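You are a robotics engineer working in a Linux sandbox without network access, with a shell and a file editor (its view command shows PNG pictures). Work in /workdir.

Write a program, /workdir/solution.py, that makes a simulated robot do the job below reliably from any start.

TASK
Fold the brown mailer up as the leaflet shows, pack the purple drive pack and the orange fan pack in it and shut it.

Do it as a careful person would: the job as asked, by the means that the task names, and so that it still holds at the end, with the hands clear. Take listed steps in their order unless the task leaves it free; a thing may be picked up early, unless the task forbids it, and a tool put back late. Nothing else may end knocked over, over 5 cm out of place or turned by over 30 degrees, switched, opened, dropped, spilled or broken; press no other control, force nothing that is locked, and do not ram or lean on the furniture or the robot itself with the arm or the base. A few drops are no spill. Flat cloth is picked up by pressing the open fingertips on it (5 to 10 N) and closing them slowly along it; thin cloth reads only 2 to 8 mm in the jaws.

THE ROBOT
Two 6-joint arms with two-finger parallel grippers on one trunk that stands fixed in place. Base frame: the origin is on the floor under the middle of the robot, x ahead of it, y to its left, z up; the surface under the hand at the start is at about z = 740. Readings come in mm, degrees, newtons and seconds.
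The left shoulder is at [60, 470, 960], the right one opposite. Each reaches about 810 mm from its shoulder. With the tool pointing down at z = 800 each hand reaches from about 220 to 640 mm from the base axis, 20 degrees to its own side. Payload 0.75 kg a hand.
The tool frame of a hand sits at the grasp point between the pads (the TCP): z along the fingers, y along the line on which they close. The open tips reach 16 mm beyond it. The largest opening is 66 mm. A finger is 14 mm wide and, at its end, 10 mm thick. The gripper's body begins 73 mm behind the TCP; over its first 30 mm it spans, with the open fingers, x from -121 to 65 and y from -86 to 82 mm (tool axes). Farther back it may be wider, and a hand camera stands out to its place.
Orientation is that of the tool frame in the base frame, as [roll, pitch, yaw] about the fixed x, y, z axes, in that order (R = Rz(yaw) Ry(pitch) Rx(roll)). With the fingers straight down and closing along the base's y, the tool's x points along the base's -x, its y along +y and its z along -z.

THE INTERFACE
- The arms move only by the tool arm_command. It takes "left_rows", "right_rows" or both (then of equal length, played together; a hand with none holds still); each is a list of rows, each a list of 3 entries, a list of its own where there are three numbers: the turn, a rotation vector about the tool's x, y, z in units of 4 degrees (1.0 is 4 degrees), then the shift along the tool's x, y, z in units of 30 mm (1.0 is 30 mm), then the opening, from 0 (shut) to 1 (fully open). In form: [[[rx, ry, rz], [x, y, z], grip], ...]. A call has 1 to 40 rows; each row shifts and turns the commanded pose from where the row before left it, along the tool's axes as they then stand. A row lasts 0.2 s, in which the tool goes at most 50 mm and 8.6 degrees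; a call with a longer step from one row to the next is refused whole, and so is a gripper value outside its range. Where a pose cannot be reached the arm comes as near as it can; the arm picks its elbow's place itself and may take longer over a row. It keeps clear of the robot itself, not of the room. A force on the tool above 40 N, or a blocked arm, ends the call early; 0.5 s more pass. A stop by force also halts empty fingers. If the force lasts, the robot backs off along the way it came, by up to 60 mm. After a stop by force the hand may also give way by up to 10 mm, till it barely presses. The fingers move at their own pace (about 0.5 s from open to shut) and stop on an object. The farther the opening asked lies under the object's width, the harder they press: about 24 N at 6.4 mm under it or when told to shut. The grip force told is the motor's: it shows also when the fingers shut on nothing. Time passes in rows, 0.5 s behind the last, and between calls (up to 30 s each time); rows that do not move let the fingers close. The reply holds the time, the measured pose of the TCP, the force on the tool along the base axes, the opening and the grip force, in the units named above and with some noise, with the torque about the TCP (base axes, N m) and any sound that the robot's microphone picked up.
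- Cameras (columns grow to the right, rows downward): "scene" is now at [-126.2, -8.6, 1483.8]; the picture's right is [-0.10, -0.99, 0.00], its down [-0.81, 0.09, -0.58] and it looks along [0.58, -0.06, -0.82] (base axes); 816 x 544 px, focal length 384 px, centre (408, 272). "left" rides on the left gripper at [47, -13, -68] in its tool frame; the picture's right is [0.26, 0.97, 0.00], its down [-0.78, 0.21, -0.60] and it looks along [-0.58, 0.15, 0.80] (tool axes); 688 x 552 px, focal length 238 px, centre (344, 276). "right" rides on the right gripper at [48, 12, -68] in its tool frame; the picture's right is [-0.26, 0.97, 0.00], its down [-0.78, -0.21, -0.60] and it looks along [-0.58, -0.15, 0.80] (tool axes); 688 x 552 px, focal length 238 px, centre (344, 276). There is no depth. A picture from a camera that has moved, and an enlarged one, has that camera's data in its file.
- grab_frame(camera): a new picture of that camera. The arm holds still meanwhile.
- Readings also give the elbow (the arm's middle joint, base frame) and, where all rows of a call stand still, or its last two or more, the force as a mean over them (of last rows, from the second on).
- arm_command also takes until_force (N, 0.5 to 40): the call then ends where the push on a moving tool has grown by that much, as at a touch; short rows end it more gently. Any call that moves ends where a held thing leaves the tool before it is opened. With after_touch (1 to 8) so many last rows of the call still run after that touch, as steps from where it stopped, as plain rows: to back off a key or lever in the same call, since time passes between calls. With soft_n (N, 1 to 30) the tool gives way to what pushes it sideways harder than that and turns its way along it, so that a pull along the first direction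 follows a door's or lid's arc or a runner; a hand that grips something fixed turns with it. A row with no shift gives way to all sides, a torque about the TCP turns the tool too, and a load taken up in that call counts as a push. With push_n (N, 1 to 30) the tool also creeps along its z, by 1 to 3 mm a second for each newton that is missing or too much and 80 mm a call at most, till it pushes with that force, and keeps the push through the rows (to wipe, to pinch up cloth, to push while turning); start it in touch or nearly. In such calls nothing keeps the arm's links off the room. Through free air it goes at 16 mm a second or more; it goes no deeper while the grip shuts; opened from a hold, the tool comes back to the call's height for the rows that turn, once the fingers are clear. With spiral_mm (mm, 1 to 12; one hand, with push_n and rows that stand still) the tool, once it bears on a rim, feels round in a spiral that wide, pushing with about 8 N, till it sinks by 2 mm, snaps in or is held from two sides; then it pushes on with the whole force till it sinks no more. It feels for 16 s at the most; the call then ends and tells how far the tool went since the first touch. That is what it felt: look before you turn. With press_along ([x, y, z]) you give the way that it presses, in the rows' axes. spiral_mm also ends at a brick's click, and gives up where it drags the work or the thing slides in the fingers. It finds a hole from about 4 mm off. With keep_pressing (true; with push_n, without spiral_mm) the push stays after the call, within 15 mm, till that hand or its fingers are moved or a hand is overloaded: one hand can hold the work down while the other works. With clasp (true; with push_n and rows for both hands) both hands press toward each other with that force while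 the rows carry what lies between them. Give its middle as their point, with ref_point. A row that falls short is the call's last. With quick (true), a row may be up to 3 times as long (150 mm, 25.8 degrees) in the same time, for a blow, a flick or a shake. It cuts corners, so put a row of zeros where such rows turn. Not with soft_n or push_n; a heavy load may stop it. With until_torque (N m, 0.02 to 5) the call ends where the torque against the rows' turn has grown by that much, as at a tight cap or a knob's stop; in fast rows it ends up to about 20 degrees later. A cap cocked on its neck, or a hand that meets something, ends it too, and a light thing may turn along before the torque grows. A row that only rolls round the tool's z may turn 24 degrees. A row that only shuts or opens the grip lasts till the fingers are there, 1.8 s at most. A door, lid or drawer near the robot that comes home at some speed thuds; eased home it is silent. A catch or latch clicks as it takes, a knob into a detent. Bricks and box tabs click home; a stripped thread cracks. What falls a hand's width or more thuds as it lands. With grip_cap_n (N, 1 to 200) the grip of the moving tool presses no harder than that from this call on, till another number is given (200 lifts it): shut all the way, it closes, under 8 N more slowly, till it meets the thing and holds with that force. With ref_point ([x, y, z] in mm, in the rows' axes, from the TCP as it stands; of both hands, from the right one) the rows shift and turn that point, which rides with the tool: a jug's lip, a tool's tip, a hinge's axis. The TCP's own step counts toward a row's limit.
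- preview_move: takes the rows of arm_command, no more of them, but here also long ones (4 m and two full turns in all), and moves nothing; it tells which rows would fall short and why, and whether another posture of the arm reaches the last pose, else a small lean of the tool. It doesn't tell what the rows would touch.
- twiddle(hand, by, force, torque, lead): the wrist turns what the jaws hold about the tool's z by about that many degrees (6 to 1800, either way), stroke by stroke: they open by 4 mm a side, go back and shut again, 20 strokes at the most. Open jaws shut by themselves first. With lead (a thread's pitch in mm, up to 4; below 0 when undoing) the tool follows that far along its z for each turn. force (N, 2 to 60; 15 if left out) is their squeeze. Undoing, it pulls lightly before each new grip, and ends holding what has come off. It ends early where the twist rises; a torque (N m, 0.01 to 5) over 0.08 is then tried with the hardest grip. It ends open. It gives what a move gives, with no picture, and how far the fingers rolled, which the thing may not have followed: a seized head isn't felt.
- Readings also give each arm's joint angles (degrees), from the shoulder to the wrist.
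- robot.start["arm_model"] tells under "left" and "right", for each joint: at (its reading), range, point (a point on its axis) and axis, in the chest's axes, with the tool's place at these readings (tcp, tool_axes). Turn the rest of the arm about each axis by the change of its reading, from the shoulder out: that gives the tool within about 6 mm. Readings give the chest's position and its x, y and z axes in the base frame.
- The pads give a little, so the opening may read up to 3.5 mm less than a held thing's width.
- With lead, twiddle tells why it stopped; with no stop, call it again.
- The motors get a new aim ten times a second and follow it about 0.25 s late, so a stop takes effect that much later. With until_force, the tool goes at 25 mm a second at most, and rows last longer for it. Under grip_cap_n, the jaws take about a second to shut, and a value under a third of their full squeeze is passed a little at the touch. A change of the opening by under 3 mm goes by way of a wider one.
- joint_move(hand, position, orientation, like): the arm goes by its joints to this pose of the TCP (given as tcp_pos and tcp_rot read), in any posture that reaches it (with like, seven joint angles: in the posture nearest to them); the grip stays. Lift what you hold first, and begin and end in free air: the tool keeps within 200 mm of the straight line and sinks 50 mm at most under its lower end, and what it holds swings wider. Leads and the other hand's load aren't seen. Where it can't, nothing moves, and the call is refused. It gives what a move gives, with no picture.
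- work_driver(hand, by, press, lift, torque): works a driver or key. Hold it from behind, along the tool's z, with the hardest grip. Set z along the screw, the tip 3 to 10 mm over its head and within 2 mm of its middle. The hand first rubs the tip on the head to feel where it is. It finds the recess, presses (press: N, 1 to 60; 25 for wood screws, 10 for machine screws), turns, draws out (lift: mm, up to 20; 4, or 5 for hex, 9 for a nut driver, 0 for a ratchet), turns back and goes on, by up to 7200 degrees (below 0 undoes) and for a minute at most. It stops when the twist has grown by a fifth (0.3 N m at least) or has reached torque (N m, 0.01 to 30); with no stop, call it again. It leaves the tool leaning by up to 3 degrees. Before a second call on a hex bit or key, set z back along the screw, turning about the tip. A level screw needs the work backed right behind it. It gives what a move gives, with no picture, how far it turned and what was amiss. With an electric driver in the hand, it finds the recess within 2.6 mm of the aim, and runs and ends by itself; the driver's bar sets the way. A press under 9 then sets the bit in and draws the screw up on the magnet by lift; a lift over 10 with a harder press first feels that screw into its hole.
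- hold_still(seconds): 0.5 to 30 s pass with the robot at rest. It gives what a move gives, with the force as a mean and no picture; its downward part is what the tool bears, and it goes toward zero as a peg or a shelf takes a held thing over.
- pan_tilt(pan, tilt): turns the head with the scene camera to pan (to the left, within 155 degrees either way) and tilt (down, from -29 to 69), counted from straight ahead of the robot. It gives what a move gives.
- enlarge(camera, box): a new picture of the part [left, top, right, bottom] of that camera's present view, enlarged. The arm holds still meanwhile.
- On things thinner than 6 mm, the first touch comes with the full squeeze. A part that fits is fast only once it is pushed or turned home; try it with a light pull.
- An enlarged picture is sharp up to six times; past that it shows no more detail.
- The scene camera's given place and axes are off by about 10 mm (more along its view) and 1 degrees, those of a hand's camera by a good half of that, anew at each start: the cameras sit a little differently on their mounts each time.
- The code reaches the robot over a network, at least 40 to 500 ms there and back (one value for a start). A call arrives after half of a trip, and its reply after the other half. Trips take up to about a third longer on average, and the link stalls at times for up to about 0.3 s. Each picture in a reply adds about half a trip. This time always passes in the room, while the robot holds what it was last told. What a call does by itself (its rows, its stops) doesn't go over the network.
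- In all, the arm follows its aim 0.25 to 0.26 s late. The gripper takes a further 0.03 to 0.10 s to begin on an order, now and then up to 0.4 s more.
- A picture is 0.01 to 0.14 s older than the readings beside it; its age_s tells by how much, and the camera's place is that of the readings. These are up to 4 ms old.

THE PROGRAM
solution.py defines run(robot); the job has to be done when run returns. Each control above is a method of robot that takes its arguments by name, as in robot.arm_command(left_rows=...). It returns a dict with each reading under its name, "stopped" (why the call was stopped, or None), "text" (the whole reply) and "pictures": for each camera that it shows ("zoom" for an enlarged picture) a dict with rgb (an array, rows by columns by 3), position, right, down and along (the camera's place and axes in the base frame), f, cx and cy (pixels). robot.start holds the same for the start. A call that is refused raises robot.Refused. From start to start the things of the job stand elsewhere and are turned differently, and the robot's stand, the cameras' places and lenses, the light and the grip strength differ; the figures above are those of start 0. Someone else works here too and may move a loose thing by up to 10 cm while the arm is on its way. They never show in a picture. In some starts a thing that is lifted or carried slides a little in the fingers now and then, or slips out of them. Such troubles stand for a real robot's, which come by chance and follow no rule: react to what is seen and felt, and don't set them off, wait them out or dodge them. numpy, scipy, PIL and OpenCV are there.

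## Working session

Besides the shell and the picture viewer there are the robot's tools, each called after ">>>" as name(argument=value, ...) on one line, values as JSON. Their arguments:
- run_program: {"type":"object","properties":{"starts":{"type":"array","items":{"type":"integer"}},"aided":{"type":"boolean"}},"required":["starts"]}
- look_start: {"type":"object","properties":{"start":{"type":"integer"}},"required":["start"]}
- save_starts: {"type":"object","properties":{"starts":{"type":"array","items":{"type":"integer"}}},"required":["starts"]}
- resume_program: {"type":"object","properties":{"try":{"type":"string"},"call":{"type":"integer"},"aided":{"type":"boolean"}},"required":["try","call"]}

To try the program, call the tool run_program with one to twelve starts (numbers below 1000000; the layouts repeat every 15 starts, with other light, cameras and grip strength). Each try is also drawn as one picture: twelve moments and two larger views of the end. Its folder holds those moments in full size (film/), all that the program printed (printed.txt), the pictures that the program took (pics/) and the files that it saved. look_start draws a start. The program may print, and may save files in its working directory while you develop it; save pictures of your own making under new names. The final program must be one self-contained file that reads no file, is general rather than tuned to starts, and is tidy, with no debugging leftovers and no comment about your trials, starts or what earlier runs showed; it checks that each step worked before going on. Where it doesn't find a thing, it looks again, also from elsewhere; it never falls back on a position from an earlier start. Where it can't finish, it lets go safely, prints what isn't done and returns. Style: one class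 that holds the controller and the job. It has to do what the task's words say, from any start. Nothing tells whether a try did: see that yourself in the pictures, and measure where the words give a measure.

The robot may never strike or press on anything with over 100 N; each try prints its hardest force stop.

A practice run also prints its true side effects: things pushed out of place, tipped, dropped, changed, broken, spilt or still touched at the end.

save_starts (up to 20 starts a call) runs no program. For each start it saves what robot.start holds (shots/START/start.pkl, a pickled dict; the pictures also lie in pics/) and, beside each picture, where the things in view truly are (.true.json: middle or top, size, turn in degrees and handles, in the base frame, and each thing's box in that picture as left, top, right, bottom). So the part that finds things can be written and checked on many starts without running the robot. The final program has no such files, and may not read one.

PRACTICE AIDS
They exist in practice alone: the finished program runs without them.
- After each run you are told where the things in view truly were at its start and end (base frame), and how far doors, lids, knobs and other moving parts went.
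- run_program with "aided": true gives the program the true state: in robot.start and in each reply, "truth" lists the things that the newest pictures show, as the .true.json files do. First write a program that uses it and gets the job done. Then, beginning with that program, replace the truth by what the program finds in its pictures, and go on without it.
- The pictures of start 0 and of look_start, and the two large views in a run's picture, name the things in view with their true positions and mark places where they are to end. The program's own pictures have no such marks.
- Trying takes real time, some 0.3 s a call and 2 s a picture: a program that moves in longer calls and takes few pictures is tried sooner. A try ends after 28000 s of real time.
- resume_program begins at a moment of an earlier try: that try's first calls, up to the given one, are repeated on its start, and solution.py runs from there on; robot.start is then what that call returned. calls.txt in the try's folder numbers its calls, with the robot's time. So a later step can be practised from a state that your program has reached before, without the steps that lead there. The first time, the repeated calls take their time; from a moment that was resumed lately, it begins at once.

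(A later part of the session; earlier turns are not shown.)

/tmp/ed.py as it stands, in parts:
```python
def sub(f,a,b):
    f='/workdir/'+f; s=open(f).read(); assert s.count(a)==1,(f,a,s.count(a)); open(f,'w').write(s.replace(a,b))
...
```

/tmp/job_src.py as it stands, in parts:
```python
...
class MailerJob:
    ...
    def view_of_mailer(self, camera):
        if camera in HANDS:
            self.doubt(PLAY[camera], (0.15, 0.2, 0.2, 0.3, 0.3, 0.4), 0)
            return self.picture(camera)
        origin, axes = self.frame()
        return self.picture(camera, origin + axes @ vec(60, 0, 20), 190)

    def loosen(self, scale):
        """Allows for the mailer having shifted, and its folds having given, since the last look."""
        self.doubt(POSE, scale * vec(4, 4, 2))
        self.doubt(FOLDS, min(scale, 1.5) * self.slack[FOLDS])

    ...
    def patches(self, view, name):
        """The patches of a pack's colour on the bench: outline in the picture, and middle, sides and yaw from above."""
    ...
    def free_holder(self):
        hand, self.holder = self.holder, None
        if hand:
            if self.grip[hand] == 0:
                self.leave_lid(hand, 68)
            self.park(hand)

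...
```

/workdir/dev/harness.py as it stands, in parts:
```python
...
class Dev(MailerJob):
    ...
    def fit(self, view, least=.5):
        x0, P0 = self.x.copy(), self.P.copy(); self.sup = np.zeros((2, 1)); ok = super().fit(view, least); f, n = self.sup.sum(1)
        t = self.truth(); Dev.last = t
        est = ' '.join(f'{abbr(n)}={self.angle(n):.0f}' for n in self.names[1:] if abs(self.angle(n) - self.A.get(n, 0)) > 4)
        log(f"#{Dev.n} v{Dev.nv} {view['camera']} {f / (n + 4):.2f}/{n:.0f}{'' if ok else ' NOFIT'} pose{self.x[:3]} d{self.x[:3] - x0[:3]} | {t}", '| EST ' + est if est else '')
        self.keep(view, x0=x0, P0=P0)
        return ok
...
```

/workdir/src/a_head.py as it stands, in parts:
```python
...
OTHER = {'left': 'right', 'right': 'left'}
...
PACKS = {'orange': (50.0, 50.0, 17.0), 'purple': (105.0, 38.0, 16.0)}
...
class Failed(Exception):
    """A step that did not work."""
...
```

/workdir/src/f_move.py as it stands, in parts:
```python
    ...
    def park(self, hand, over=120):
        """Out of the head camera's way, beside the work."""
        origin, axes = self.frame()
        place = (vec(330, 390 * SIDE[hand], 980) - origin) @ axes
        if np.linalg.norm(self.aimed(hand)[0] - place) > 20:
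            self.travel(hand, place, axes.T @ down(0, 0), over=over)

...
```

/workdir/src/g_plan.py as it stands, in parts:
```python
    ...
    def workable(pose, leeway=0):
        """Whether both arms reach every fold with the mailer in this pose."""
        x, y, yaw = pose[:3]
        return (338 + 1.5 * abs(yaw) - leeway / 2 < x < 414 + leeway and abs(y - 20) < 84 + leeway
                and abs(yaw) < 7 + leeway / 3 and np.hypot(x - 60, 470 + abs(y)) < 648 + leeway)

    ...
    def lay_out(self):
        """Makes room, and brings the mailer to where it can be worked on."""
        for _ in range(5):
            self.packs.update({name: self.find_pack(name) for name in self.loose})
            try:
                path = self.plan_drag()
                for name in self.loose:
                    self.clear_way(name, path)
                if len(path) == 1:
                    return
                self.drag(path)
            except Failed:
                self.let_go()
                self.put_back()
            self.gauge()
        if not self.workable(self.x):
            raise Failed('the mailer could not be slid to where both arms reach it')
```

```bash
cd /workdir && cat src/h_pack.py src/i_shut.py src/j_work.py src/z_run.py
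```

```text
    # ---------------------------------------------------------------- packing

    def corners(self, name):
        """The u and v of a pack's corners."""
        origin, axes = self.frame()
        return ((self.pack_outline(name, self.packs[name]) - origin[:2]) @ axes[:2, :2]).T

    def roomiest(self, hand, options, opening):
        """Of options (cost, place, axes), the best one in which the hand comes down clear of the trunk and the mailer; or None."""
        cloud, best = self.cloud(), (np.inf, None)
        cloud = cloud[cloud[:, 2] > TABLE + 10]
        for cost, p, R in sorted(options, key=lambda option: option[0]):
            if cost >= best[0]:
                break
            above = p - 55 * R[:, 2]
            way = [self.solve(hand, place, R, np.zeros(6)) for place in (p, (p + above) / 2, above, p - 90 * R[:, 2], vec(*above[:2], 110))]
            if all(q is not None for q in way):
                lack = max(0, 10 - self.trunk_gap(hand, way[0]), *(22 - self.room(hand, q, opening, cloud) for q in way))
                if lack < 8 and cost + 4 * lack < best[0]:
                    best = cost + 4 * lack, (p, R)
        return best[1]

    def at_ease(self, hand, p, R):
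        """What a pose costs in turns of the wrist; infinite near the end of a joint's range."""
        q = self.solve(hand, p, R)
        if q is None or min((q - LOW).min(), (HIGH - q).min()) < 3 or q[2] < 20:
            return np.inf
        return (abs(q[5]) + abs(q[5] - self.aim[hand][5])) / 60

    def grasp(self, hand, name):
        """How to take a pack across its width, as upright as the reach and the things round it allow; or None.

        Gives the pose, the opening and the distance from which to take a last look.
        """
        size, place, (origin, axes), to_things = PACKS[name], self.packs[name], self.frame(), self.gaps_to(self.things)
        middle, square, options = (vec(*place[:2], TABLE) - origin) @ axes, size[0] == size[1], []
        boxed = self.angle('back') > 45 and abs(middle[0]) < 50 and abs(middle[1]) < 95
        for yaw in place[2] + np.arange(0, 360, 90 if square else 180):
            fingers = place[:2] + np.outer((-1, 1), turn(Z, yaw)[:2, 1]) * (size[1] / 2 + 12)
            crowding = 60 * abs(sin(yaw - self.x[2])) if boxed else 2 * max(14 - to_things(fingers).min(), 0)
            for pitch in range(-8, 9, 4) if square else range(-24, 25, 4):
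                for roll in range(-6, 7, 3):
                    R = turn(V, -8 * boxed) @ turn(Z, yaw - self.x[2]) @ turn(U, roll) @ down(0, pitch)
                    p = middle + (3 + 2 * boxed + 7 * abs(R[2, 0]) + (size[1] / 2 + 10) * abs(R[2, 1])) * Z
                    options.append((crowding + abs(pitch) + 3 * abs(roll) + self.at_ease(hand, p, R), p, R))
        if boxed:
            return *min(options, key=lambda option: option[0])[1:], size[1] + 8, 95
        opening = min(size[1] + 20, JAWS)
        pose = self.roomiest(hand, options, opening)
        return pose and (*pose, opening, 55)

    def nudge(self, hand, name):
        """Slides a pack that cannot be grasped where it lies to more room, with the fingertips pressed on it."""
        here, (origin, axes), mailer = self.packs[name], self.frame(), self.mark_out(self.cloud()[:, None, :2], 5)
        to_mailer, to_things = self.gaps_to(mailer), self.gaps_to(self.things | self.beyond | mailer)
        steps = np.mgrid[-100:101:10, -100:101:10, 0:1].reshape(3, -1).T
        x, y, _ = (here + steps).T
        cost = (sum(np.maximum(15 - to_things(self.covered(name, here + share * steps)), 0).max(1) for share in (0.3, 0.6, 1))
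                + 0.5 * np.maximum(100 - to_mailer(np.c_[x, y]), 0) + 0.5 * np.maximum(300 - x, 0)
                + 0.5 * np.maximum(np.hypot(x - 60, y - 470 * SIDE[hand]) - 560, 0) + 0.05 * np.linalg.norm(steps, axis=1))
        step, top = steps[cost.argmin()] @ axes, (vec(*here[:2], TABLE + PACKS[name][2] + 3) - origin) @ axes
        leans = [(tilt, down(azimuth, tilt, roll)) for tilt in (0, 15, 30, 45) for azimuth in range(0, 360, 30) for roll in (0, 180)]
        pose = self.roomiest(hand, [(tilt + self.at_ease(hand, top, R) + self.at_ease(hand, top + step, R), top, R) for tilt, R in leans], 0)
        if pose is None:
            raise Failed(f'the {name} pack is out of reach')
        self.travel(hand, top - 55 * pose[1][:, 2], pose[1], 0, over=110)
        self.go(hand, (top + 8 * Z,), pace=8)
        self.go(hand, (top, None, None, -6 * Z), least=4)
        self.go(hand, (top + step,), pace=4)
        self.park(hand)

    def pick(self, name):
        """Takes a pack up, after a last look at it from close by; returns the hand that has it."""
        size, sure = PACKS[name], False
        hand = 'left' if self.packs[name][1] > 0 else 'right'
        for _ in range(6):
            grasp = self.grasp(hand, name)
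            if grasp is None:
                self.nudge(hand, name)
                self.packs[name], sure = self.find_pack(name), False
                continue
            p, R, opening, distance = grasp
            if sure and np.linalg.norm(rotvec(self.aimed(hand)[1].T @ R)) < 30:
                break
            self.travel(hand, p - distance * R[:, 2], R, opening, over=110)
            place = self.spot(self.picture(hand), name)
            if place is None:
                raise Failed(f'the {name} pack was not where it had been')
            self.packs[name], sure = place, np.linalg.norm(place[:2] - self.packs[name][:2]) < 12
        else:
            raise Failed(f'the {name} pack could not be reached')
        self.go(hand, (p - 30 * R[:, 2], R), (p,), pace=8)
        self.squeeze(hand, 0, 4)
        R = self.aimed(hand)[1]
        rise = 1 + size[2] / 2 - p[2]
        self.held[hand], self.seat = name, vec(rise * R[2, 0], TIP + rise * R[2, 2], -np.degrees(np.arcsin(R[2, 0])))
        self.check_hold(hand)
        self.go(hand, (p - 30 * R[:, 2],), (p - 90 * R[:, 2],), pace=8)
        self.check_hold(hand)
        return hand

    def check_hold(self, hand):
        name = self.held[hand]
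        if not -5 < self.reading[hand + '_gripper_width'] - PACKS[name][1] < 3:
            self.held[hand] = None
            raise Failed(f'the {name} pack is not in the fingers')

    def see_hold(self, hand):
        """Measures how the pack sits in the fingers: its shifts along the tool's x and z, and its pitch."""
        name, view = self.held[hand], self.picture(hand)
        p, R = self.forward(hand, view['joints'] + self.error(hand))[:2]
        for hull in view['blobs'][name][:1]:
            misfit, seat = self.fit_outline(view, hull, PACKS[name], lambda k: (p + R @ vec(k[0], 0, k[1]), R @ turn(V, k[2])), [self.seat])
            if misfit < 2:
                self.seat = seat

    def setting(self, hand, middle, yaws, tilt=0):
        """The pose that sets the held pack's middle there, at whichever turn and lean suit the arm."""
        poses = []
        for yaw in yaws:
            for lean in (0, 4, 8):
                R = turn(U, -SIDE[hand] * lean) @ turn(V, -tilt) @ down(yaw, 0) @ turn(V, -self.seat[2])
                p = middle - R @ vec(self.seat[0], 0, self.seat[1] - TIP)
                p[2] = max(p[2], 4 + 7 * abs(R[2, 0]) + 33 * abs(R[2, 1]))
                q = self.solve(hand, p, R)
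                if q is not None:
                    poses.append((3 * lean - min((q - LOW).min(), (HIGH - q).min(), 20) + abs(q[5]) / 30, p, R))
        if not poses:
            raise Failed(f'the {hand} hand cannot set the pack down')
        return min(poses, key=lambda pose: pose[0])[1:]

    def release(self, hand, p, R, opening, slide=0.0):
        """Brings the held pack down at a pose, slides it so far along v and lets it go."""
        self.go(hand, (p - 45 * R[:, 2], R), (p + 8 * Z,), pace=10)
        above, p = p + 3 * Z, p + slide * V
        self.go(hand, (above,), (p + 2 * Z,), (p, None, None, -2 * Z), pace=3)
        self.squeeze(hand, PACKS[self.held[hand]][1] + opening)
        self.held[hand] = None
        self.go(hand, (p - 45 * R[:, 2], None, None, 0 * Z), (p - 100 * R[:, 2],), pace=10)

    def put_down(self, hand, place):
        """Sets the held pack on the table."""
        origin, axes = self.frame()
        middle = (vec(*place[:2], TABLE + PACKS[self.held[hand]][2] / 2) - origin) @ axes
        p, R = self.setting(hand, middle, place[2] - self.x[2] + vec(0, 180))
        self.travel(hand, p - 60 * R[:, 2], R, over=100)
        self.release(hand, p, R, 12)

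    def put_back(self):
        for hand in HANDS:
            if self.held[hand]:
                with suppress(Failed):
                    self.put_down(hand, self.packs[self.held[hand]])
                    self.park(hand)

    def stow(self, hand):
        """Sets the held pack on the mailer's floor, with the hand tilted away from the lid.

        The fingers fit between the front and back walls only round the narrow pack. It comes down in the middle of
        the room that the other has left, and is slid up to that one. The other is set down lengthwise, to be shoved.
        """
        name = self.held[hand]
        narrow = PACKS[name][1] < 45
        v = np.clip((self.corners('orange')[1].max() + 87) / 2, STOWED[name], 33) if narrow else -26
        middle = vec(5, v, 2 + PACKS[name][2] / 2 + PACKS[name][1] / 2 * sin(8))
        p, R = self.setting(hand, middle, (90, -90) if narrow else (180,), 8)
        self.travel(hand, p - 105 * R[:, 2], R, over=115)
        self.look(hand)
        self.check_hold(hand)
        if narrow:
            self.see_hold(hand)
        self.release(hand, *self.setting(hand, middle, [90 * np.sign(-R[1, 0]) if narrow else 180], 8), 6, narrow * (STOWED[name] - v))

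    def shove(self, hand, name, extra):
        """Slides a pack along the floor to its place at the right wall, with both fingertips against its side."""
        u, v = self.corners(name)
        R = turn(U, -8 * SIDE[hand]) @ turn(V, -15) @ down(-90 * SIDE[hand], 0)
        start = vec(np.clip(u.mean(), -4, 8), v.max() + 18, 12)
        self.travel(hand, start - 70 * R[:, 2], R, 0, over=115)
        self.look(hand)
        self.go(hand, (start - 20 * R[:, 2], R), (start,), pace=10)
        self.go(hand, (vec(start[0], STOWED[name] + PACKS[name][1] / 2 + 8.5 - 1.5 * SIDE[hand] - extra, 12),), pace=3)
        self.go(hand, (start,), (start - 100 * R[:, 2],), pace=12)

    def stowed(self, name):
        """Whether a pack lies on the floor, clear of where the left wing, the tuck and the other pack come down."""
        u, v = self.corners(name)
        low, high = (-93, -23) if name == 'orange' else (-38, 84)
        return u.min() > -45 and u.max() < 53 and v.min() > low and v.max() < high

    def pack(self, name):
        """Puts a pack in, and mends its place till the head camera shows it stowed; at last it need only lie inside."""
        shoves = 0
        for tries in range(8):
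            try:
                hand = next((hand for hand in HANDS if self.held[hand]), None)
                if hand is None:
                    self.packs[name] = self.find_pack(name)
                u, v = self.corners(name)
                inside = hand is None and np.abs(u).max() < 55 and np.abs(v).max() < 94
                if inside and (self.stowed(name) or tries > 5):
                    return
                if inside and name == 'orange' and u.min() > -45 and v.mean() < 25:
                    hand, shoves = self.hands()[0], shoves + 1
                    self.shove(hand, name, min(2.5 * (shoves - 1), 5))
                else:
                    hand, shoves = hand or self.pick(name), 0
                    self.stow(hand)
                self.park(hand)
            except Failed:
                self.let_go()
            self.gauge()
        raise Failed(f'the {name} pack does not lie in the mailer')

    # ---------------------------------------------------------------- shutting

    def crease_tuck(self, hand):
        """Pinches the tuck from the side and bends it as far as it must go to enter, so that it keeps a spring."""
        s = SIDE[hand]

        def pose(tuck, grip=0, v=63):
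            R, t = self.panel('tuck', {'tuck': tuck})
            return R @ vec(238, v * s, 1) + t, R @ down(-90 * s, 90, 90 * s), grip

        self.hold(OTHER[hand])
        self.travel(hand, *pose(self.angle('tuck'), v=150)[:2], 36, over=150)
        self.look(hand)
        tuck = self.angle('tuck')
        self.go(hand, pose(tuck, 36, 110), pose(tuck, 30), pace=12)
        self.pinch(hand)
        self.go(hand, *[pose(a) for a in np.linspace(tuck, 120, 11)], pace=6)
        self.call('hold_still', seconds=10)
        self.go(hand, *[pose(a) for a in np.linspace(120, 68, 5)], pace=6)
        self.squeeze(hand, 30)
        self.go(hand, pose(68, 30, 150))
        self.expect({'tuck': 68}, 5, 1)

    def fold_wing(self, hand):
        """One finger sweeps the wing round while the other gets behind the lid; then they crimp it between them."""
        s, gap = SIDE[hand], 18 if 60 < self.angle(hand + ' wing') < 84 else 22

        def pose(v, depth, opening):
            R, t = self.panel('lid', {})
            return R @ vec(160, v * s, 1 + depth - opening / 2) + t, R @ down(-90 * s, 90, -90 * s), opening

        self.hold(OTHER[hand])
        self.travel(hand, *pose(165, -28, 0), over=130)
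        self.look(hand)
        self.go(hand, pose(165, -28, 0), pose(124, -28, 0), pace=12)
        self.go(hand, pose(124, -10, 0), pose(121, 6, 10), pose(114, 18, 26), pose(103, 27, 38), pose(90, 30, 42),
                pose(74, 29, 42), pose(58, 27, 38), pose(42, 27, 36), pose(42, gap - 1, gap), pace=5)
        self.call('hold_still', seconds=10)
        self.go(hand, pose(42, 58, JAWS), pace=4)
        self.go(hand, pose(125, 58, JAWS), pace=12)
        self.expect({hand + ' wing': 93})

    def lid_angle(self):
        """How far the lid has come down from upright."""
        return self.angle('back') + self.angle('lid') - 90

    def watch_lid(self, hand):
        """Measures the lid and the tuck from the side, as the head camera sees them edge on."""
        s = SIDE[hand]
        self.travel(hand, (-12, 132 * s, 98), down(-90 * s, 40, 180), 60, over=150)
        if not self.look(hand, {'lid': np.arange(18, 93, 4), 'tuck': np.arange(22, 125, 12)}):
            raise Failed('the lid does not look as it should')

    def lower_lid(self, hand):
        """Hooks the lid from behind and draws it down till its wings are between the side walls."""
        s, lid = SIDE[hand], self.lid_angle()

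        def pose(lid, off=0):
            R, t = self.panel('lid', {'back': 90, 'lid': lid})
            return R @ vec(186, 10 * s, 0) + t + (10 + off) * U, down(-90 * s, 36), 0

        p, R, _ = pose(lid, 28)
        self.travel(hand, p + 30 * Z, R, 0, over=190)
        self.go(hand, (p,), pose(lid + 10, 10), pace=10)
        self.go(hand, *[pose(a) for a in np.linspace(max(lid + 10, 10), 64, 7)], pace=5)
        self.call('hold_still', seconds=10)
        self.go(hand, pose(50), pose(36), pose(20, 20), pace=10)
        self.expect({'back': 90, 'lid': 36}, (2, 5), 2)

    def over_corner(self, hand, lid, tuck, ahead, behind, off=(0, 0)):
        """The pose with one fingertip on the tuck and one on the lid, so far from the crease between them."""
        s, folds = SIDE[hand], {'back': 91, 'lid': lid, 'tuck': tuck}
        a, b = (R @ vec(199.1 + along, -15 * s, -gap) + t for (R, t), along, gap in
                ((self.panel('tuck', folds), ahead, off[0]), (self.panel('lid', folds), -behind, off[1])))
        tilt = np.degrees(np.arctan2(b[2] - a[2], b[0] - a[0]))
        return (a + b) / 2 + 3 * Z, turn(V, -tilt) @ down(-90 * s, 14), min(np.linalg.norm(a - b), JAWS)

    def tuck_in(self, hand):
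        """Bends the tuck between the fingers, leads its edge in behind the front wall and presses the lid home."""
        lid, tuck = self.lid_angle() - 1, self.angle('tuck')
        steps = [(78, 95, 10, 25, (22, 0)), (86, 90, 4, 25, (28, 0)), (92, 90, 4, 25, (28, 0))]
        if lid < 60:
            start = lid, tuck, 36, 10, (8, 12)
            steps[:0] = [(lid + 2, tuck + 4, 36, 12, (0, 8)), (42, 88, 36, 16, (0, 8)), (44, 104, 36, 20, (0, 8)),
                         (47, 119, 36, 24, (0, 4)), (53, 120, 35, 25), (59, 118, 31, 25), (64, 113, 26, 25),
                         (68, 106, 21, 25), (71, 100, 18, 25, (10, 0))]
        else:
            start = lid, 95, 10, 25, (22, 10)
        p, R, opening = self.over_corner(hand, *start)
        self.travel(hand, p + 20 * Z, R, opening, over=160)
        self.go(hand, (p,), pace=8)
        for step in steps:
            self.go(hand, self.over_corner(hand, *step), pace=3)
        self.go(hand, (None, None, None, -5 * Z), least=3)
        self.call('hold_still', seconds=20)
        self.go(hand, (None, None, None, 0 * Z), (self.aimed(hand)[0] + 50 * Z,), pace=6)
        self.expect({'back': 90, 'lid': 90, 'tuck': 90}, (2, 4, 4), 2)

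    # ---------------------------------------------------------------- the job

    def fold(self, goals, step, hand, *arguments):
        """Repeats a step until the head camera shows each of its folds within its range."""
        for self.effort in range(5):
            if self.hindered():
                self.free_holder()
                self.lay_out()
            try:
                step(hand, *arguments)
                self.park(hand)
                self.gauge(goals)
                if all(low <= self.angle(name) <= high for name, (low, high) in goals.items()):
                    return
            except Failed:
                self.let_go()
                self.gauge(goals)
        raise Failed(', '.join(f'the {name} fold stands at {self.angle(name):.0f} degrees' for name in goals))

    def hands(self):
        """The hand on whose side the mailer lies, and the other one."""
        return HANDS if self.x[1] > 0 else HANDS[::-1]

    def get_ready(self):
        self.survey()
        self.lay_out()

    def raise_walls(self):
        self.fold({'front': (74, 105)}, self.raise_front, self.hands()[1])
        self.fold({'back': (72, 105), 'lid': (-45, 10)}, self.raise_back, self.hands()[0])

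    def fold_ears(self):
        for hand in HANDS[::-1]:
            for wall in ('back', 'front'):
                self.fold({f'{hand} {wall} ear': (68, 120)}, self.fold_ear, hand, wall)

    def fold_sides(self):
        for hand in HANDS:
            walls = [f'{hand} {name}' for name in ('outer', 'top', 'inner')]
            self.fold(dict(zip(walls, ((84, 96), (40, 96), (40, 115)))), self.fold_side, hand, walls)
            self.expect(dict.fromkeys(walls, 90), 0.5, 0)
        self.free_holder()
        self.gauge()

    def put_packs_in(self):
        for name in PACKS:
            self.pack(name)
        self.loose = []

    def fold_flaps(self):
        near, far = self.hands()
        self.fold({'tuck': (55, 100)}, self.crease_tuck, far)
        self.fold({far + ' wing': (84, 110)}, self.fold_wing, far)
        self.fold({near + ' wing': (84, 110)}, self.fold_wing, near)

    def shut(self):
        hand = OTHER[self.holder] if self.holder else self.hands()[0]
        for _ in range(7):
            try:
                if self.lid_angle() > 22:
                    self.watch_lid(hand)
                if self.lid_angle() > 82:
                    self.park(hand)
                    return self.free_holder()
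                self.hold(OTHER[hand])
                (self.tuck_in if self.lid_angle() > 22 else self.lower_lid)(hand)
            except Failed:
                self.let_go()
                self.expect({'lid': min(self.angle('lid'), 40), 'tuck': min(self.angle('tuck'), 70)}, 5, 2)
                self.gauge()
        raise Failed('the lid does not stay shut')

    def work(self):
        stages = {'laying out the blank': self.get_ready, 'raising the front and back walls': self.raise_walls,
                  'folding in the ears': self.fold_ears, 'latching the side walls': self.fold_sides,
                  'packing': self.put_packs_in, 'folding the wings and the tuck': self.fold_flaps, 'shutting the lid': self.shut}
        for k, stage in enumerate(stages.values()):
            try:
                stage()
            except Failed as failure:
                self.let_go()
                self.put_back()
                print(f'Not done: {"; ".join(list(stages)[k:])}. Stopped because {failure}.')
                return
        print('The mailer is folded, packed and shut.')


def run(robot):
    MailerJob(robot).work()
```

```bash
cd /workdir && cat dev/dry.py dev/harness.py dev/mk2.sh dev/brief.sh dev/job_sab.py dev/rp.py dev/ed.py; cat /tmp/mc.py
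```

```text
"""dry.py [x,y,yaw ...]: run solution.py's job on a kinematic mock."""
import sys,os,pickle,io
os.makedirs('/tmp/dry',exist_ok=True); os.chdir('/tmp/dry')
src=open('/workdir/solution.py').read(); exec(compile(src,'solution.py','exec'))
S=pickle.load(open('/workdir/shots/8/start.pkl','rb'))
DRY=True
class Mock(Dev):
    def call(s,name,**a):
        s.clicks+='seat_tab' in (sys._getframe(2).f_code.co_name,sys._getframe(3).f_code.co_name); Dev.n+=1; s.rows+=len(a.get('left_rows') or a.get('right_rows') or []); return {'stopped':None,'text':''}
    def joints(s,h): return s.aim[h] if h in s.aim else MailerJob.joints(s,h)
    def look(s,c,*a,**k): return True
    def shove(s,h,n,e):
        MailerJob.shove(s,h,n,e); o,M=s.frame(); s.packs[n]=vec(*(o+M@vec(5,STOWED[n],0))[:2],s.x[2]+90)
    def gauge(s,*a): pass
    def view_of_mailer(s,c): return None
    def fit(s,v,least=0): return True
    def fit_fingertips(s,v): return True
    def find_mailer(s): pass
    def survey(s):
        s.things=np.zeros((len(BENCH_Y),len(BENCH_X)),bool); s.beyond=s.things.copy(); s.edge=200; s.packs={'orange':vec(400,-330,20),'purple':vec(450,360,-30)}
    def find_pack(s,n): return s.packs[n]
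    def spot(s,v,n): return s.packs[n]
    def check_hold(s,h): pass
    def see_hold(s,h): pass
    def pinch(s,h): s.go(h,(None,None,0),least=4)
    def lay_out(s): pass
    def stow(s,h):
        n=s.held[h]; MailerJob.stow(s,h); o,M=s.frame(); s.packs[n]=vec(*(o+M@vec(5,STOWED[n] if n=='purple' else -26,0))[:2],s.x[2]+90)
    def let_go(s): raise RuntimeError([f'{f.name}:{f.lineno}' for f in traceback.extract_tb(sys.exc_info()[2]) if f.filename=='solution.py' and f.name not in('play','move','go')][1:],str(sys.exc_info()[1]),getattr(s,'why',''))
    def picture(s,*a): pass
    def tell(s,hs=()): pass
    def cheat(s): pass
    def truth(s): s.A={"lid":99}; return ""
    def zoom(s,*a): pass
    def measure(s,*a,**k): return True
    def mark(s,n): s.stage=n
    def solve(s,h,p,R,near=None):
        q=MailerJob.solve(s,h,p,R,near)
        if q is None:
            o,M=s.frame(); r=s.inverse(h,o+M@(p-TIP*R[:,2]),M@R); s.why=None if r is None else (r-s.error(h)).round()
        return q
    def note(s,k,v,w):
        k=(s.stage,k)
        if v<s.worst.get(k,(1e9,))[0]: s.worst[k]=(v,w)
    def clearance(s,j,g):
        c=MailerJob.clearance(s,j,g); s.note('hands',c-10,s.line()); return 99
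    def line(s):
        f=sys._getframe(); L=[]
        while f:
            if f.f_code.co_filename=='solution.py' and f.f_code.co_name not in('play','move','go','travel'): L.append(f.f_lineno)
            f=f.f_back
        return L[:2]
    def play(s,tracks):
        Rs,ts=s.placed(s.x)
        for h,t in tracks.items():
            for q,g,F in t:
                p,R=s.forward(h,q)[:2]; X=s.body_points(h,g)@R.T+p; B=X[:6*63]
                s.note(h[0]+' platform',np.maximum(X[:,0]-184,X[:,2]-846).min(),s.line()); s.note(h[0]+' table',B[:,2].min()-TABLE-20,s.line())
                s.note(h[0]+' elbow',q[2]-18,s.line()); s.note(h[0]+' wrist',q[4]-12,s.line()); s.note(h[0]+' limit',min((q-LOW)[[0,1,3,5]].min(),(HIGH-q).min())-5,s.line()+[int(np.argmin(np.minimum(q-LOW,HIGH-q)))])
                for k,(n,l) in enumerate(s.hulls):
                    Y=(B-ts[k])@Rs[k]; d=np.maximum((Y[:,:2]@n.T-l).max(1),np.abs(Y[:,2]-1)-1); i=d.argmin(); s.note(h[0]+' '+['rail','motor','D405','arm','cube','wrist'][i//63]+'/'+abbr(s.names[k]),d[i]-6,s.line())
        MailerJob.play(s,tracks)
for P in ([tuple(map(float,a.split(','))) for a in sys.argv[1:]] or [(345,-30,0),(385,-20,0),(345,20,0),(385,90,0)]):
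    j=Mock(type("R",(),dict(start=S,preview_move=lambda **k:dict(text="")))); j.worst={}; j.stage=''; j.rows=0; j.x[:3]=P; j.A={}
    if 'RESUME' in globals() and len(sys.argv)==1:
        import zlib; d=pickle.loads(zlib.decompress(base64.b64decode(RESUME)))[1]; j.__dict__.update(d); P=j.x[:3].round()
    else:
        for h in HANDS: j.aim[h]=j.inverse(h,vec(330,390*SIDE[h],996),down(0,0))
    try: job(j); e=''
    except RuntimeError as x: e=f'FAILED {x}'
    except Failed as x: e=f'FAILED {x} q={getattr(j,"why","")} {[f.lineno for f in traceback.extract_tb(x.__traceback__) if f.filename=="solution.py" and f.name not in("play","move","go","travel")]}'
    print(P,f'{j.rows/5:.0f}s',e,'; '.join(f'{k[1]} {v:.0f} {w}' for k,(v,w) in j.worst.items() if v<0))
    if 'RESUME' in globals() and len(sys.argv)==1: break


# ======================================================================== dev harness
import pickle, copy, base64, traceback, time
np.set_printoptions(precision=1, suppress=True, linewidth=160)
LOG = open('log.txt', 'w')
def log(*a): print(*a, file=LOG, flush=True)
SHORT = {'front wall': 'front', 'back wall': 'back', 'lid': 'lid', 'tuck flap': 'tuck'}
for sn in HANDS:
    for n, k in (('front ear', 'front ear'), ('back ear', 'back ear'), ('outer wall', 'outer'), ('wall top', 'top'), ('inner wall', 'inner'), ('lid wing', 'wing')): SHORT[sn + ' ' + n] = sn + ' ' + k
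def abbr(n): return {'front': 'F', 'back': 'B'}.get(n, n if ' ' not in n else n[0].upper() + ''.join(w[0] for w in n.split()[1:]))
def _failed(self, *a): Exception.__init__(self, *a); log('   !! Failed:', Dev.n, *a)
Failed.__init__ = _failed
class Dev(MailerJob):
    shown = {}; n = 0; CK = {}; verbose = True; T = {}; last = None; nv = 0; VIEWS = []; A = {}; Q = []
    def call(self, name, **a):
        Dev.n += 1; r = super().call(name, **a)
        for l in r['text'].split('\n'):
            if any(w in l for w in ('sound', 'heard', 'short', 'click', 'thud')): log('   !!', Dev.n, l[:150])
        if r['stopped']: log('   !! stop', Dev.n, r['stopped'][:150])
        for t in r.get('truth', []):
            o = Dev.T.get(t['name'])
            if o and 'centre' in t and 'now' not in t and 'pack' in t['name'] and not any(self.held.values()) and np.linalg.norm(np.subtract(o['centre'], t['centre'])) > 4: log('   !! moved', Dev.n, t['name'], o['centre'], t['centre'])
            Dev.T[t['name']] = t
        return r
    def truth(self):
        o = []; A = {}
        for t in self.reading.get('truth', []):
            if t['name'] == 'brown mailer':
                o.append(f"base{np.round((vec(*t['centre']) - self.frame()[0]) @ self.frame()[1]).astype(int)} {(t['yaw'] + 90 - self.x[2] + 180) % 360 - 180:.0f}" + (f" tilt{t['tilt']}" if t['tilt'] else ''))
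            elif 'now' in t and t['name'][13:] in SHORT: A[SHORT[t['name'][13:]]] = t['now']
        self.A = {**self.A, **A}
        return ' '.join(o + [f'{abbr(n)}={A[n]:.0f}' for n in self.names if n in A and abs(A[n] - Dev.shown.get(n, 0)) > 1.9 and not Dev.shown.update({n: A[n]})])
    def tell(self, hs=()):
        o = f'#{Dev.n}'
        for h in hs:
            p = self.aimed(h)[0]
            o += f" {h[0]}{np.round(p).astype(int)} e{self.tip(h) - p} F{np.round(vec(*self.reading[h + '_contact_force']) @ self.frame()[1]).astype(int)} w{self.reading[h + '_gripper_width']:.1f}"
        for h in HANDS:
            if hs and h not in hs and self.load[h].any():
                F = np.round(vec(*self.reading[h + '_contact_force']) @ self.frame()[1]).astype(int); e = np.round(self.tip(h) - self.aimed(h)[0]).astype(int)
                o0 = getattr(self, 'oldH', np.zeros(6))
                if np.abs(np.r_[e * 1.5, F] - o0).max() > 3.5: o += f' H{e}{F}'.replace('  ', ' '); self.oldH = np.r_[e * 1.5, F]
        t = self.truth()
        if hs or t != Dev.last: log(o, '|', t if t != Dev.last else '')
        Dev.last = t
    def play(self, tracks):
        try:
            super().play(tracks)
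            for h, t in tracks.items():
                if not self.load[h].any(): Dev.Q.append((Dev.n, h, np.array([k[0] for k in t]), self.joints(h), self.trim[h] + np.zeros(6), getattr(self, 'quiet', 0)))
        finally:
            if self.verbose and not getattr(self, 'quiet', 0): self.tell(tracks)
    def squeeze(self, h, *a, **k):
        super().squeeze(h, *a, **k)
        if self.verbose: self.tell([h])
    def travel(self, *a, **k):
        self.quiet = getattr(self, 'quiet', 0) + 1
        try: super().travel(*a, **k)
        finally: self.quiet -= 1
    def clearance(self, *a):
        c = super().clearance(*a)
        if c < 8 and c < getattr(self, 'minc', 99) - 1: self.minc = c; log('   clearance', round(c, 1), 'at', Dev.n)
        return c
    def support(self, *a):
        self.sup = super().support(*a); return self.sup
    def keep(self, view, **k):
        cv2.imwrite(f'v{Dev.nv:03d}.jpg', view['rgb'][:, :, ::-1], [1, 97])
        Dev.VIEWS.append(dict({k: v for k, v in view.items() if k not in ('rgb', 'layers')}, white=dict(self.white), i=Dev.nv, x=self.x.copy(), A=dict(self.A), mounts=self.mounts, aim=dict(self.aim), grip=dict(self.grip), **k))
        pickle.dump(Dev.VIEWS, open('views.pkl', 'wb')); Dev.nv += 1
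    def fit(self, view, least=.5):
        x0, P0 = self.x.copy(), self.P.copy(); self.sup = np.zeros((2, 1)); ok = super().fit(view, least); f, n = self.sup.sum(1)
        t = self.truth(); Dev.last = t
        est = ' '.join(f'{abbr(n)}={self.angle(n):.0f}' for n in self.names[1:] if abs(self.angle(n) - self.A.get(n, 0)) > 4)
        log(f"#{Dev.n} v{Dev.nv} {view['camera']} {f / (n + 4):.2f}/{n:.0f}{'' if ok else ' NOFIT'} pose{self.x[:3]} d{self.x[:3] - x0[:3]} | {t}", '| EST ' + est if est else '')
        self.keep(view, x0=x0, P0=P0)
        return ok
    def scan(self, view, angles):
        a = {n: self.angle(n) for n in angles or ()}; r = super().scan(view, angles)
        if r: log('   scan', *[f'{n} {a[n]:.0f} -> {self.angle(n):.0f}' for n in a])
        return r
    def in_box(self, p): o, M = self.frame(); return (p - o[:2]) @ M[:2, :2]
    def pack_truth(self, name):
        return next((t for n, t in Dev.T.items() if n.startswith(name) and 'centre' in t), None)
    def spot(self, view, name):
        r = super().spot(view, name); t = self.pack_truth(name)
        log(f"#{Dev.n} v{Dev.nv} spot {view['camera']} {name} {r}", f"err {r[:2] - t['centre'][:2]} {(r[2] - t['yaw'] + 45) % 90 - 45:.1f} box{self.in_box(vec(*t['centre'][:2]))} z{t['centre'][2] - TABLE} tilt{t['tilt']}" if t and r is not None else '')
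        self.keep(view, x0=self.x.copy(), P0=self.P.copy())
        return r
    def see_hold(self, hand):
        h0 = self.seat.copy(); super().see_hold(hand); t = self.pack_truth(self.held[hand])
        p, R = self.forward(hand, self.joints(hand) + self.error(hand))[:2]
        log(f'#{Dev.n} see_hold {h0} -> {self.seat}', f"true {(vec(*t['centre']) - p) @ R} tilt{t['tilt']}" if t else '')
    def plan_drag(self):
        r = super().plan_drag(); log('   plan', self.x[:3], r[len(r) // 2], r[-1], 'edge', self.edge); return r
    def fold(self, goals, step, *a):
        def marked(*a): self.mark('_'.join([step.__name__, *[k for k in a if isinstance(k, str)]])); step(*a)
        super().fold(goals, marked, *a)
    def lower_lid(self, h): self.mark('lower_lid'); super().lower_lid(h)
    def tuck_in(self, h): self.mark('tuck_in'); super().tuck_in(h)
    def watch_lid(self, h):
        super().watch_lid(h); log(f"   watch lid {self.angle('lid'):.0f}/{self.A.get('lid')} tuck {self.angle('tuck'):.0f}/{self.A.get('tuck')} holder", self.holder and self.tip(self.holder))
    def pack(self, name): self.mark('pack_' + name); super().pack(name)
    def lay_out(self): self.mark('lay_out'); super().lay_out()
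    def zoom(self, p=(20, 0, 30), r=150):
        o, M = self.frame(); self.picture('scene', o + M @ vec(*p), r); self.tell()
    def see(self, h): self.picture(h); self.tell()
    def wait(self, t): self.call('hold_still', seconds=t); self.tell()
    def cheat(self):
        self.truth()
        for n, a in self.A.items(): self.doubt(self.index(n), 1, a)
    def mark(self, name):
        d = {k: v for k, v in self.__dict__.items() if k in ('x', 'P', 'sent', 'aim', 'load', 'grip', 'white', 'trim', 'held', 'slack', 'mounts', 'A', 'packs', 'whole_scene', 'edge', 'holder', 'clicks', 'things', 'beyond', 'seat')}
        if 'whole_scene' in d: d['whole_scene'] = {k: (v if k != 'rgb' else v.shape) for k, v in d['whole_scene'].items() if k not in ('layers', 'hues')}
        d['reading'] = {k: v for k, v in self.reading.items() if k not in ('pictures', 'arm_model', 'truth', 'text')}
        while name in Dev.CK: name += '+'
        Dev.CK[name] = (Dev.n, copy.deepcopy(d)); pickle.dump(Dev.Q, open('q.pkl', 'wb')); log(f'== {name} call {Dev.n} t={self.reading["time"]:.0f}')
def run(robot):
    if 'RESUME' in globals():
        import zlib
        j = Dev.__new__(Dev); j.robot = robot; j.random = np.random.default_rng(0); j.holder = None; j.clicks = j.effort = 0; j.build_model()
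        sig = lambda r: np.r_[r['left_tcp_pos'], r['right_tcp_pos'], r['time']]
        Dev.n, d = pickle.loads(zlib.decompress(base64.b64decode(RESUME)))
        j.__dict__.update(d); j.reading.update(robot.start)
        j.whole_scene['rgb'] = np.zeros(j.whole_scene['rgb'], 'u1')
    else: j = Dev(robot)
    try: job(j); j.mark('end')
    except Failed as e: log('FAILED', e); print('FAILED', e); j.zoom()
    except Exception: log(traceback.format_exc()); print('CRASH')
# mk2.sh [RUNDIR MARK] < job   -> dev solution.py
cd /workdir; cat src/[a-y]*.py dev/harness.py > solution.py; cat >> solution.py
if [ -n "$1" ]; then python3 -c "
import pickle,base64,sys,glob,zlib
d=sorted(glob.glob('runs/$1*'))[-1]; c=pickle.load(open(d+'/ck.pkl','rb'))['$2']; print('resume',d,'call',c[0],file=sys.stderr)
print('RESUME=',repr(base64.b64encode(zlib.compress(pickle.dumps(c))).decode()))" >> solution.py; fi
python3 -c "import ast;ast.parse(open('solution.py').read())"
# brief.sh RUN : key lines of all starts of a run
for d in /workdir/runs/$1_start*; do echo "#### $(basename $d): $(grep '^==' $d/log.txt | sed 's/== //; s/ call.*//; s/fold_//; s/raise_//; s/left/L/; s/right/R/' | tr '\n' ' ')"; grep -E "!!|Traceback|Error|FAILED|scan" $d/log.txt | grep -v "heard: click" | cut -c1-${W:-140} | head -${T:-12}; done

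def job(j):
    rng = np.random.default_rng(int(abs(j.reading['left_tcp_pos'][0] * 1000 + j.reading['right_tcp_pos'][1] * 77)))
    press, count = j.press_top, {}
    def weak(h):
        count[h] = count.get(h, 0) + 1
        if count[h] > 1: return press(h)
        f = rng.choice([0, 11, 14]); log('   SABOTAGE', h, f)
        if f: j.go(h, j.astride(h, 94, 60, 0, 0) + (-f * Z - 2 * SIDE[h] * V,), pace=2, least=3)
        j.go(h, (None, None, None, 0 * Z), least=3); j.steps(h, (90, 67, 0, 0))
    j.press_top = weak
    play, when = j.play, {n: rng.choice([0.1, 0.5, 0.8, 0.99]) for n in [rng.choice(list(PACKS))]}
    def dropping(tracks):
        h = next(iter(tracks)); n = j.held[h]
        if n in when and sys._getframe(1).f_code.co_name == 'travel':
            k = max(1, min(int(len(tracks[h]) * when[n]), len(tracks[h]) - 1)); log('   DROP', n, when.pop(n))
            play({h: tracks[h][:k]}); j.squeeze(h, 66, 3); j.squeeze(h, 0, 3); tracks = {h: tracks[h][k:]}
        play(tracks)
    j.play = dropping
    j.work()
import sys
exec(open('/workdir/dev/off.py').read())
import json
def pic(d,n):
    f=glob.glob(f'{d}/pics/{n:03d}_*.png')[0]; p=json.load(open(f[:-4]+'.json')); p['rgb']=cv2.imread(f)[:,:,::-1].copy(); return p,f[:-4].split('_')[-1]
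def view(j,d,n):
    p,c=pic(d,n)
    if c in HANDS:
        e,A=j.given_camera(p); R=A@j.mounts[c][1].T; t=e-R@j.mounts[c][0]
        j.reading[c+'_tcp_pos']=t; j.reading[c+'_tcp_rot']=Rotation.from_matrix(R).as_euler('xyz',degrees=True)
    return j.prepare(p,c if c in HANDS else 'scene')
def sub(f,a,b):
    f='/workdir/'+f; s=open(f).read(); assert s.count(a)==1,(f,a,s.count(a)); open(f,'w').write(s.replace(a,b))
def block(f,a,b,new):
    f='/workdir/'+f; s=open(f).read(); i=s.index(a); j=s.index(b,i+1) if b else len(s); open(f,'w').write(s[:i]+new+s[j:])
exec(open('/workdir/dev/off.py').read())
import json,multiprocessing as mp
S=pickle.load(open('/workdir/shots/8/start.pkl','rb'))
BOX={0:(352,90,-4),1:(362,-36,0),2:(367,58,0),3:(396,-36,-4),4:(355,50,0),5:(356,82,-5),6:(385,30,0),7:(395,-18,-2),8:(380,-30,-4),9:(388,30,-2),10:(393,10,0),11:(351,-14,2),12:(377,12,0),13:(356,-52,-4),14:(350,34,-2)}
def setup(s):
    T={}
    for f in glob.glob(f'/workdir/shots/{s}/pics/*.true.json'):
        for t in json.load(open(f))['things']:
            if 'pack' in t['name'] and 'centre' in t: T[t['name'].split()[0]]=t
    j=new(S); j.x[:3]=BOX[s]
    for h in HANDS: j.expect({f'{h} {k}':90 for k in('outer','top','inner','front ear','back ear')},.5,0); j.aim[h]=j.inverse(h,vec(330,390*SIDE[h],996),down(0,0))
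    j.expect({'front':87,'back':89,'lid':-20},3)
    o=[vec((1,1),(1,-1),(-1,-1),(-1,1))*t['size'][:2]/2@turn(Z,t['yaw'])[:2,:2].T+t['centre'][:2] for n,t in T.items() if n not in PACKS]
    j.things=j.mark_out(o); j.beyond=np.zeros_like(j.things); j.beyond[:,BENCH_X<215]=1; j.beyond[np.ix_(np.abs(BENCH_Y)<190,BENCH_X>620)]=1; j.edge=215
    j.packs={n:vec(*T[n]['centre'][:2],T[n]['yaw']) for n in PACKS}
    return j
def one(a):
    s,name,k=a; j=setup(s); r=np.random.default_rng(1000*s+k); pl=j.packs[name].copy()
    if k: t=r.uniform(0,360); pl[:2]+=r.uniform(60,95)*vec(cos(t),sin(t))
    pts=j.covered(name,[pl])[0]; loc=(pts-j.x[:2])@turn(Z,j.x[2])[:2,:2]
    if j.gaps_to(j.things|j.beyond)(pts).min()<8 or pts[:,0].min()<195 or (np.maximum(np.abs(loc[:,0])-50,np.abs(loc[:,1])-97)).min()<20: return
    h='left' if pl[1]>0 else 'right'; j.packs[name]=pl; t0=time.time()
    try: p,R,op,d=j.grasp(h,name,pl)
    except Failed as e: return s,name,k,pl.round(),str(e)
    dt=time.time()-t0; tight=j.tightness(h,p,R,op); pitch=-np.degrees(np.arcsin(R[2,0])); log=[]
    def play(tr):
        for q,g,F in tr[h]: log.append((j.room(h,q,g),j.trunk_gap(h,q)))
        j.aim[h],j.grip[h]=q,g
    j.play=play; j.lag=lambda h:np.zeros(3); j.learn_trim=lambda h:0; e=''
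    try:
        j.travel(h,p-d*R[:,2],R,op,110); j.go(h,(p,)); j.held[h]=name; j.grip[h]=PACKS[name][1]; j.seat=vec(0,TIP+5,pitch); j.go(h,(p-90*R[:,2],)); n=len(log)
        if abs(pitch)<=(10 if name=='orange' else 26):
            p2,R2=j.setting(h,vec(5,30 if name=='purple' else -26,12),(90,-90) if name=='purple' else (180,),8); j.travel(h,p2-105*R2[:,2],R2,over=115); e=f'carry {np.min(log[n:],0)[0]:.0f} end {log[-1][0]:.0f} n{len(log)-n}'
        else: e='REGRASP'
    except Failed as x: e='FAIL '+str(x)
    return s,name,k,pl.round(),f'pitch {pitch:.0f} roll {np.degrees(np.arcsin(R[2,1])):.0f} tight {tight:.0f} min {np.min(log,0).round() if log else 0} {dt:.1f}s',e
if __name__=='__main__':
  with mp.Pool(8) as P: res=[r for r in P.map(one,[(s,n,k) for s in range(15) for n in PACKS for k in range(13)]) if r]
  pickle.dump(res,open('/tmp/res.pkl','wb')); print(len(res))
  for r in res:
    if r[2]==0: print(*r)
```

```bash
cd /workdir && python3 --version && cat dev/off.py && python3 - <<'E'
exec(open('/workdir/dev/ed.py').read())
sub('src/j_work.py','''    def shut(self):
        hand = OTHER''','''    def looks_shut(self):
        """With both hands clear: whether the head camera shows the shut mailer, and nothing of the packs in it."""
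        view = self.view_of_mailer('scene')
        self.loosen(1)
        showing = [patch[1] for name in PACKS for patch in self.patches(view, name)]
        return self.fit(view, 0.65) and all(np.linalg.norm(middle - self.x[:2]) > 110 for middle in showing)

    def shut(self):
        hand = OTHER''')
sub('src/j_work.py','''                    self.park(hand)
                    return self.free_holder()
''','''                    self.park(hand)
                    self.free_holder()
                    if self.looks_shut():
                        return
                    raise Failed('the mailer does not look shut')
''')
sub('src/g_plan.py','''        if not self.workable(self.x):
            raise Failed('the mailer could not''','''        if not self.workable(self.x, 12):
            raise Failed('the mailer could not''')
sub('dev/harness.py',"'holder', 'clicks',","'holder', 'clicks', 'loose',")
E
grep -n "" src/j_work.py | sed -n 50,90p; ls runs | tail -30; ls runs/061_start5003*/ runs/061_start5003*/pics | head -150 | tr '\n' ' '
```

```text
Python 3.13.15
import sys,glob,pickle,time,numpy as np,cv2
np.set_printoptions(precision=1,suppress=True,linewidth=200)
src=''.join(open(f).read() for f in sorted(glob.glob('/workdir/src/*.py')))
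open('/tmp/job_src.py','w').write(src); exec(compile(src,'/tmp/job_src.py','exec'))
def new(start):
    return MailerJob(type('R',(),dict(start=start)))
def draw(j,view,x=None,x0=None,txt=''):
    im=np.ascontiguousarray(view['rgb']).copy(); im[view['layers'][...,2]<.5,2]=90
    if x0 is not None:
        for p in j.edges(view,x0)['pixels']: cv2.circle(im,tuple(np.rint(p).astype(int)),1,(0,0,255),-1)
    e=j.edges(view,j.x if x is None else x)
    if len(e['pixels'])>1:
        s,f=j.strengths(view,e,8)
        for p,o,k,w in zip(e['pixels'],e['outline'],s[:,6:11].max(1),e['weight']):
            if w>0: cv2.circle(im,tuple(np.rint(p).astype(int)),2 if k>.5 else 1,((0,200,0) if o else (0,220,255)) if k>.5 else (255,0,0),-1)
    cv2.putText(im,txt,(5,im.shape[0]-10),0,.8,(255,255,0),2); return im
def sheet(ims,cols=3,sc=.6,f='/tmp/m.png'):
    w=int(816*sc); h=int(552*sc); W=np.zeros((h*((len(ims)+cols-1)//cols),w*cols,3),'u1')
    for i,im in enumerate(ims):
        im=cv2.resize(im,None,fx=sc,fy=sc,interpolation=cv2.INTER_AREA)[:h,:w]; W[i//cols*h:i//cols*h+im.shape[0],i%cols*w:i%cols*w+im.shape[1]]=im
    cv2.imwrite(f,W[:,:,::-1])
50:
51:    def fold_flaps(self):
52:        near, far = self.hands()
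53:        self.fold({'tuck': (55, 100)}, self.crease_tuck, far)
54:        self.fold({far + ' wing': (84, 110)}, self.fold_wing, far)
55:        self.fold({near + ' wing': (84, 110)}, self.fold_wing, near)
56:
57:    def looks_shut(self):
58:        """With both hands clear: whether the head camera shows the shut mailer, and nothing of the packs in it."""
59:        view = self.view_of_mailer('scene')
60:        self.loosen(1)
61:        showing = [patch[1] for name in PACKS for patch in self.patches(view, name)]
62:        return self.fit(view, 0.65) and all(np.linalg.norm(middle - self.x[:2]) > 110 for middle in showing)
63:
64:    def shut(self):
65:        hand = OTHER[self.holder] if self.holder else self.hands()[0]
66:        for _ in range(7):
67:            try:
68:                if self.lid_angle() > 22:
69:                    self.watch_lid(hand)
70:                if self.lid_angle() > 82:
71:                    self.park(hand)
72:                    self.free_holder()
73:                    if self.looks_shut():
74:                        return
75:                    raise Failed('the mailer does not look shut')
76:                self.hold(OTHER[hand])
77:                (self.tuck_in if self.lid_angle() > 22 else self.lower_lid)(hand)
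78:            except Failed:
79:                self.let_go()
80:                self.expect({'lid': min(self.angle('lid'), 40), 'tuck': min(self.angle('tuck'), 70)}, 5, 2)
81:                self.gauge()
82:        raise Failed('the lid does not stay shut')
83:
84:    def work(self):
85:        stages = {'laying out the blank': self.get_ready, 'raising the front and back walls': self.raise_walls,
86:                  'folding in the ears': self.fold_ears, 'latching the side walls': self.fold_sides,
87:                  'packing': self.put_packs_in, 'folding the wings and the tuck': self.fold_flaps, 'shutting the lid': self.shut}
88:        for k, stage in enumerate(stages.values()):
89:            try:
90:                stage()
058_start53
059_start31
059_start44
059_start45
059_start48
059_start53
060_start60
060_start61
060_start62
060_start63
060_start64
060_start65
060_start66
060_start67
060_start68
060_start69
060_start70
060_start71
061_start104
061_start119
061_start431907
061_start5003
061_start70211
061_start72
061_start73
061_start74
061_start87
061_start88
061_start89
061_start918244
runs/061_start5003/: calls.txt film film.png pics printed.txt solution.py  runs/061_start5003/pics: 000_left.json 000_left.png 000_right.json 000_right.png 000_scene.json 000_scene.png 006_scene.json 006_scene.png 007_zoom.json 007_zoom.png 010_left.json 010_left.png 013_left.json 013_left.png 015_left.json 015_left.png 018_left.json 018_left.png 021_left.json 021_left.png 025_zoom.json 025_zoom.png 027_right.json 027_right.png 030_right.json 030_right.png 032_right.json 032_right.png 035_right.json 035_right.png 038_right.json 038_right.png 042_zoom.json 042_zoom.png 043_scene.json 043_scene.png 044_zoom.json 044_zoom.png 045_scene.json 045_scene.png 046_zoom.json 046_zoom.png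 047_zoom.json 047_zoom.png 048_scene.json 048_scene.png 049_zoom.json 049_zoom.png 050_scene.json 050_scene.png 051_zoom.json 051_zoom.png 055_left.json 055_left.png 062_right.json 062_right.png 076_zoom.json 076_zoom.png 077_scene.json 077_scene.png 078_zoom.json 078_zoom.png 079_scene.json 079_scene.png 080_zoom.json 080_zoom.png 081_zoom.json 081_zoom.png 085_right.json 085_right.png 086_zoom.json 086_zoom.png 092_left.json 092_left.png 111_zoom.json 111_zoom.png 112_zoom.json 112_zoom.png 116_left.json 116_left.png 122_right.json 122_right.png 138_left.json 138_left.png 161_zoom.json 161_zoom.png 162_zoom.json 162_zoom.png 165_left.json 165_left.png 166_zoom.json 166_zoom.png 174_right.json 174_right.png 183_zoom.json 183_zoom.png 184_zoom.json 184_zoom.png 187_right.json 187_right.png 195_zoom.json 195_zoom.png 196_zoom.json 196_zoom.png 207_right.json 207_right.png 208_zoom.json 208_zoom.png 216_left.json 216_left.png 224_zoom.json 224_zoom.png 225_zoom.json 225_zoom.png 228_left.json 228_left.png 236_zoom.json 236_zoom.png 237_zoom.json 237_zoom.png 241_left.json 241_left.png 253_left.json 253_left.png 292_zoom.json 292_zoom.png 293_zoom.json 293_zoom.png 304_left.json 304_left.png 305_zoom.json 305_zoom.png 312_right.json 312_right.png 325_right.json 325_right.png 362_zoom.json 362_zoom.png 369_zoom.json 369_zoom.png 370_scene.json 
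```

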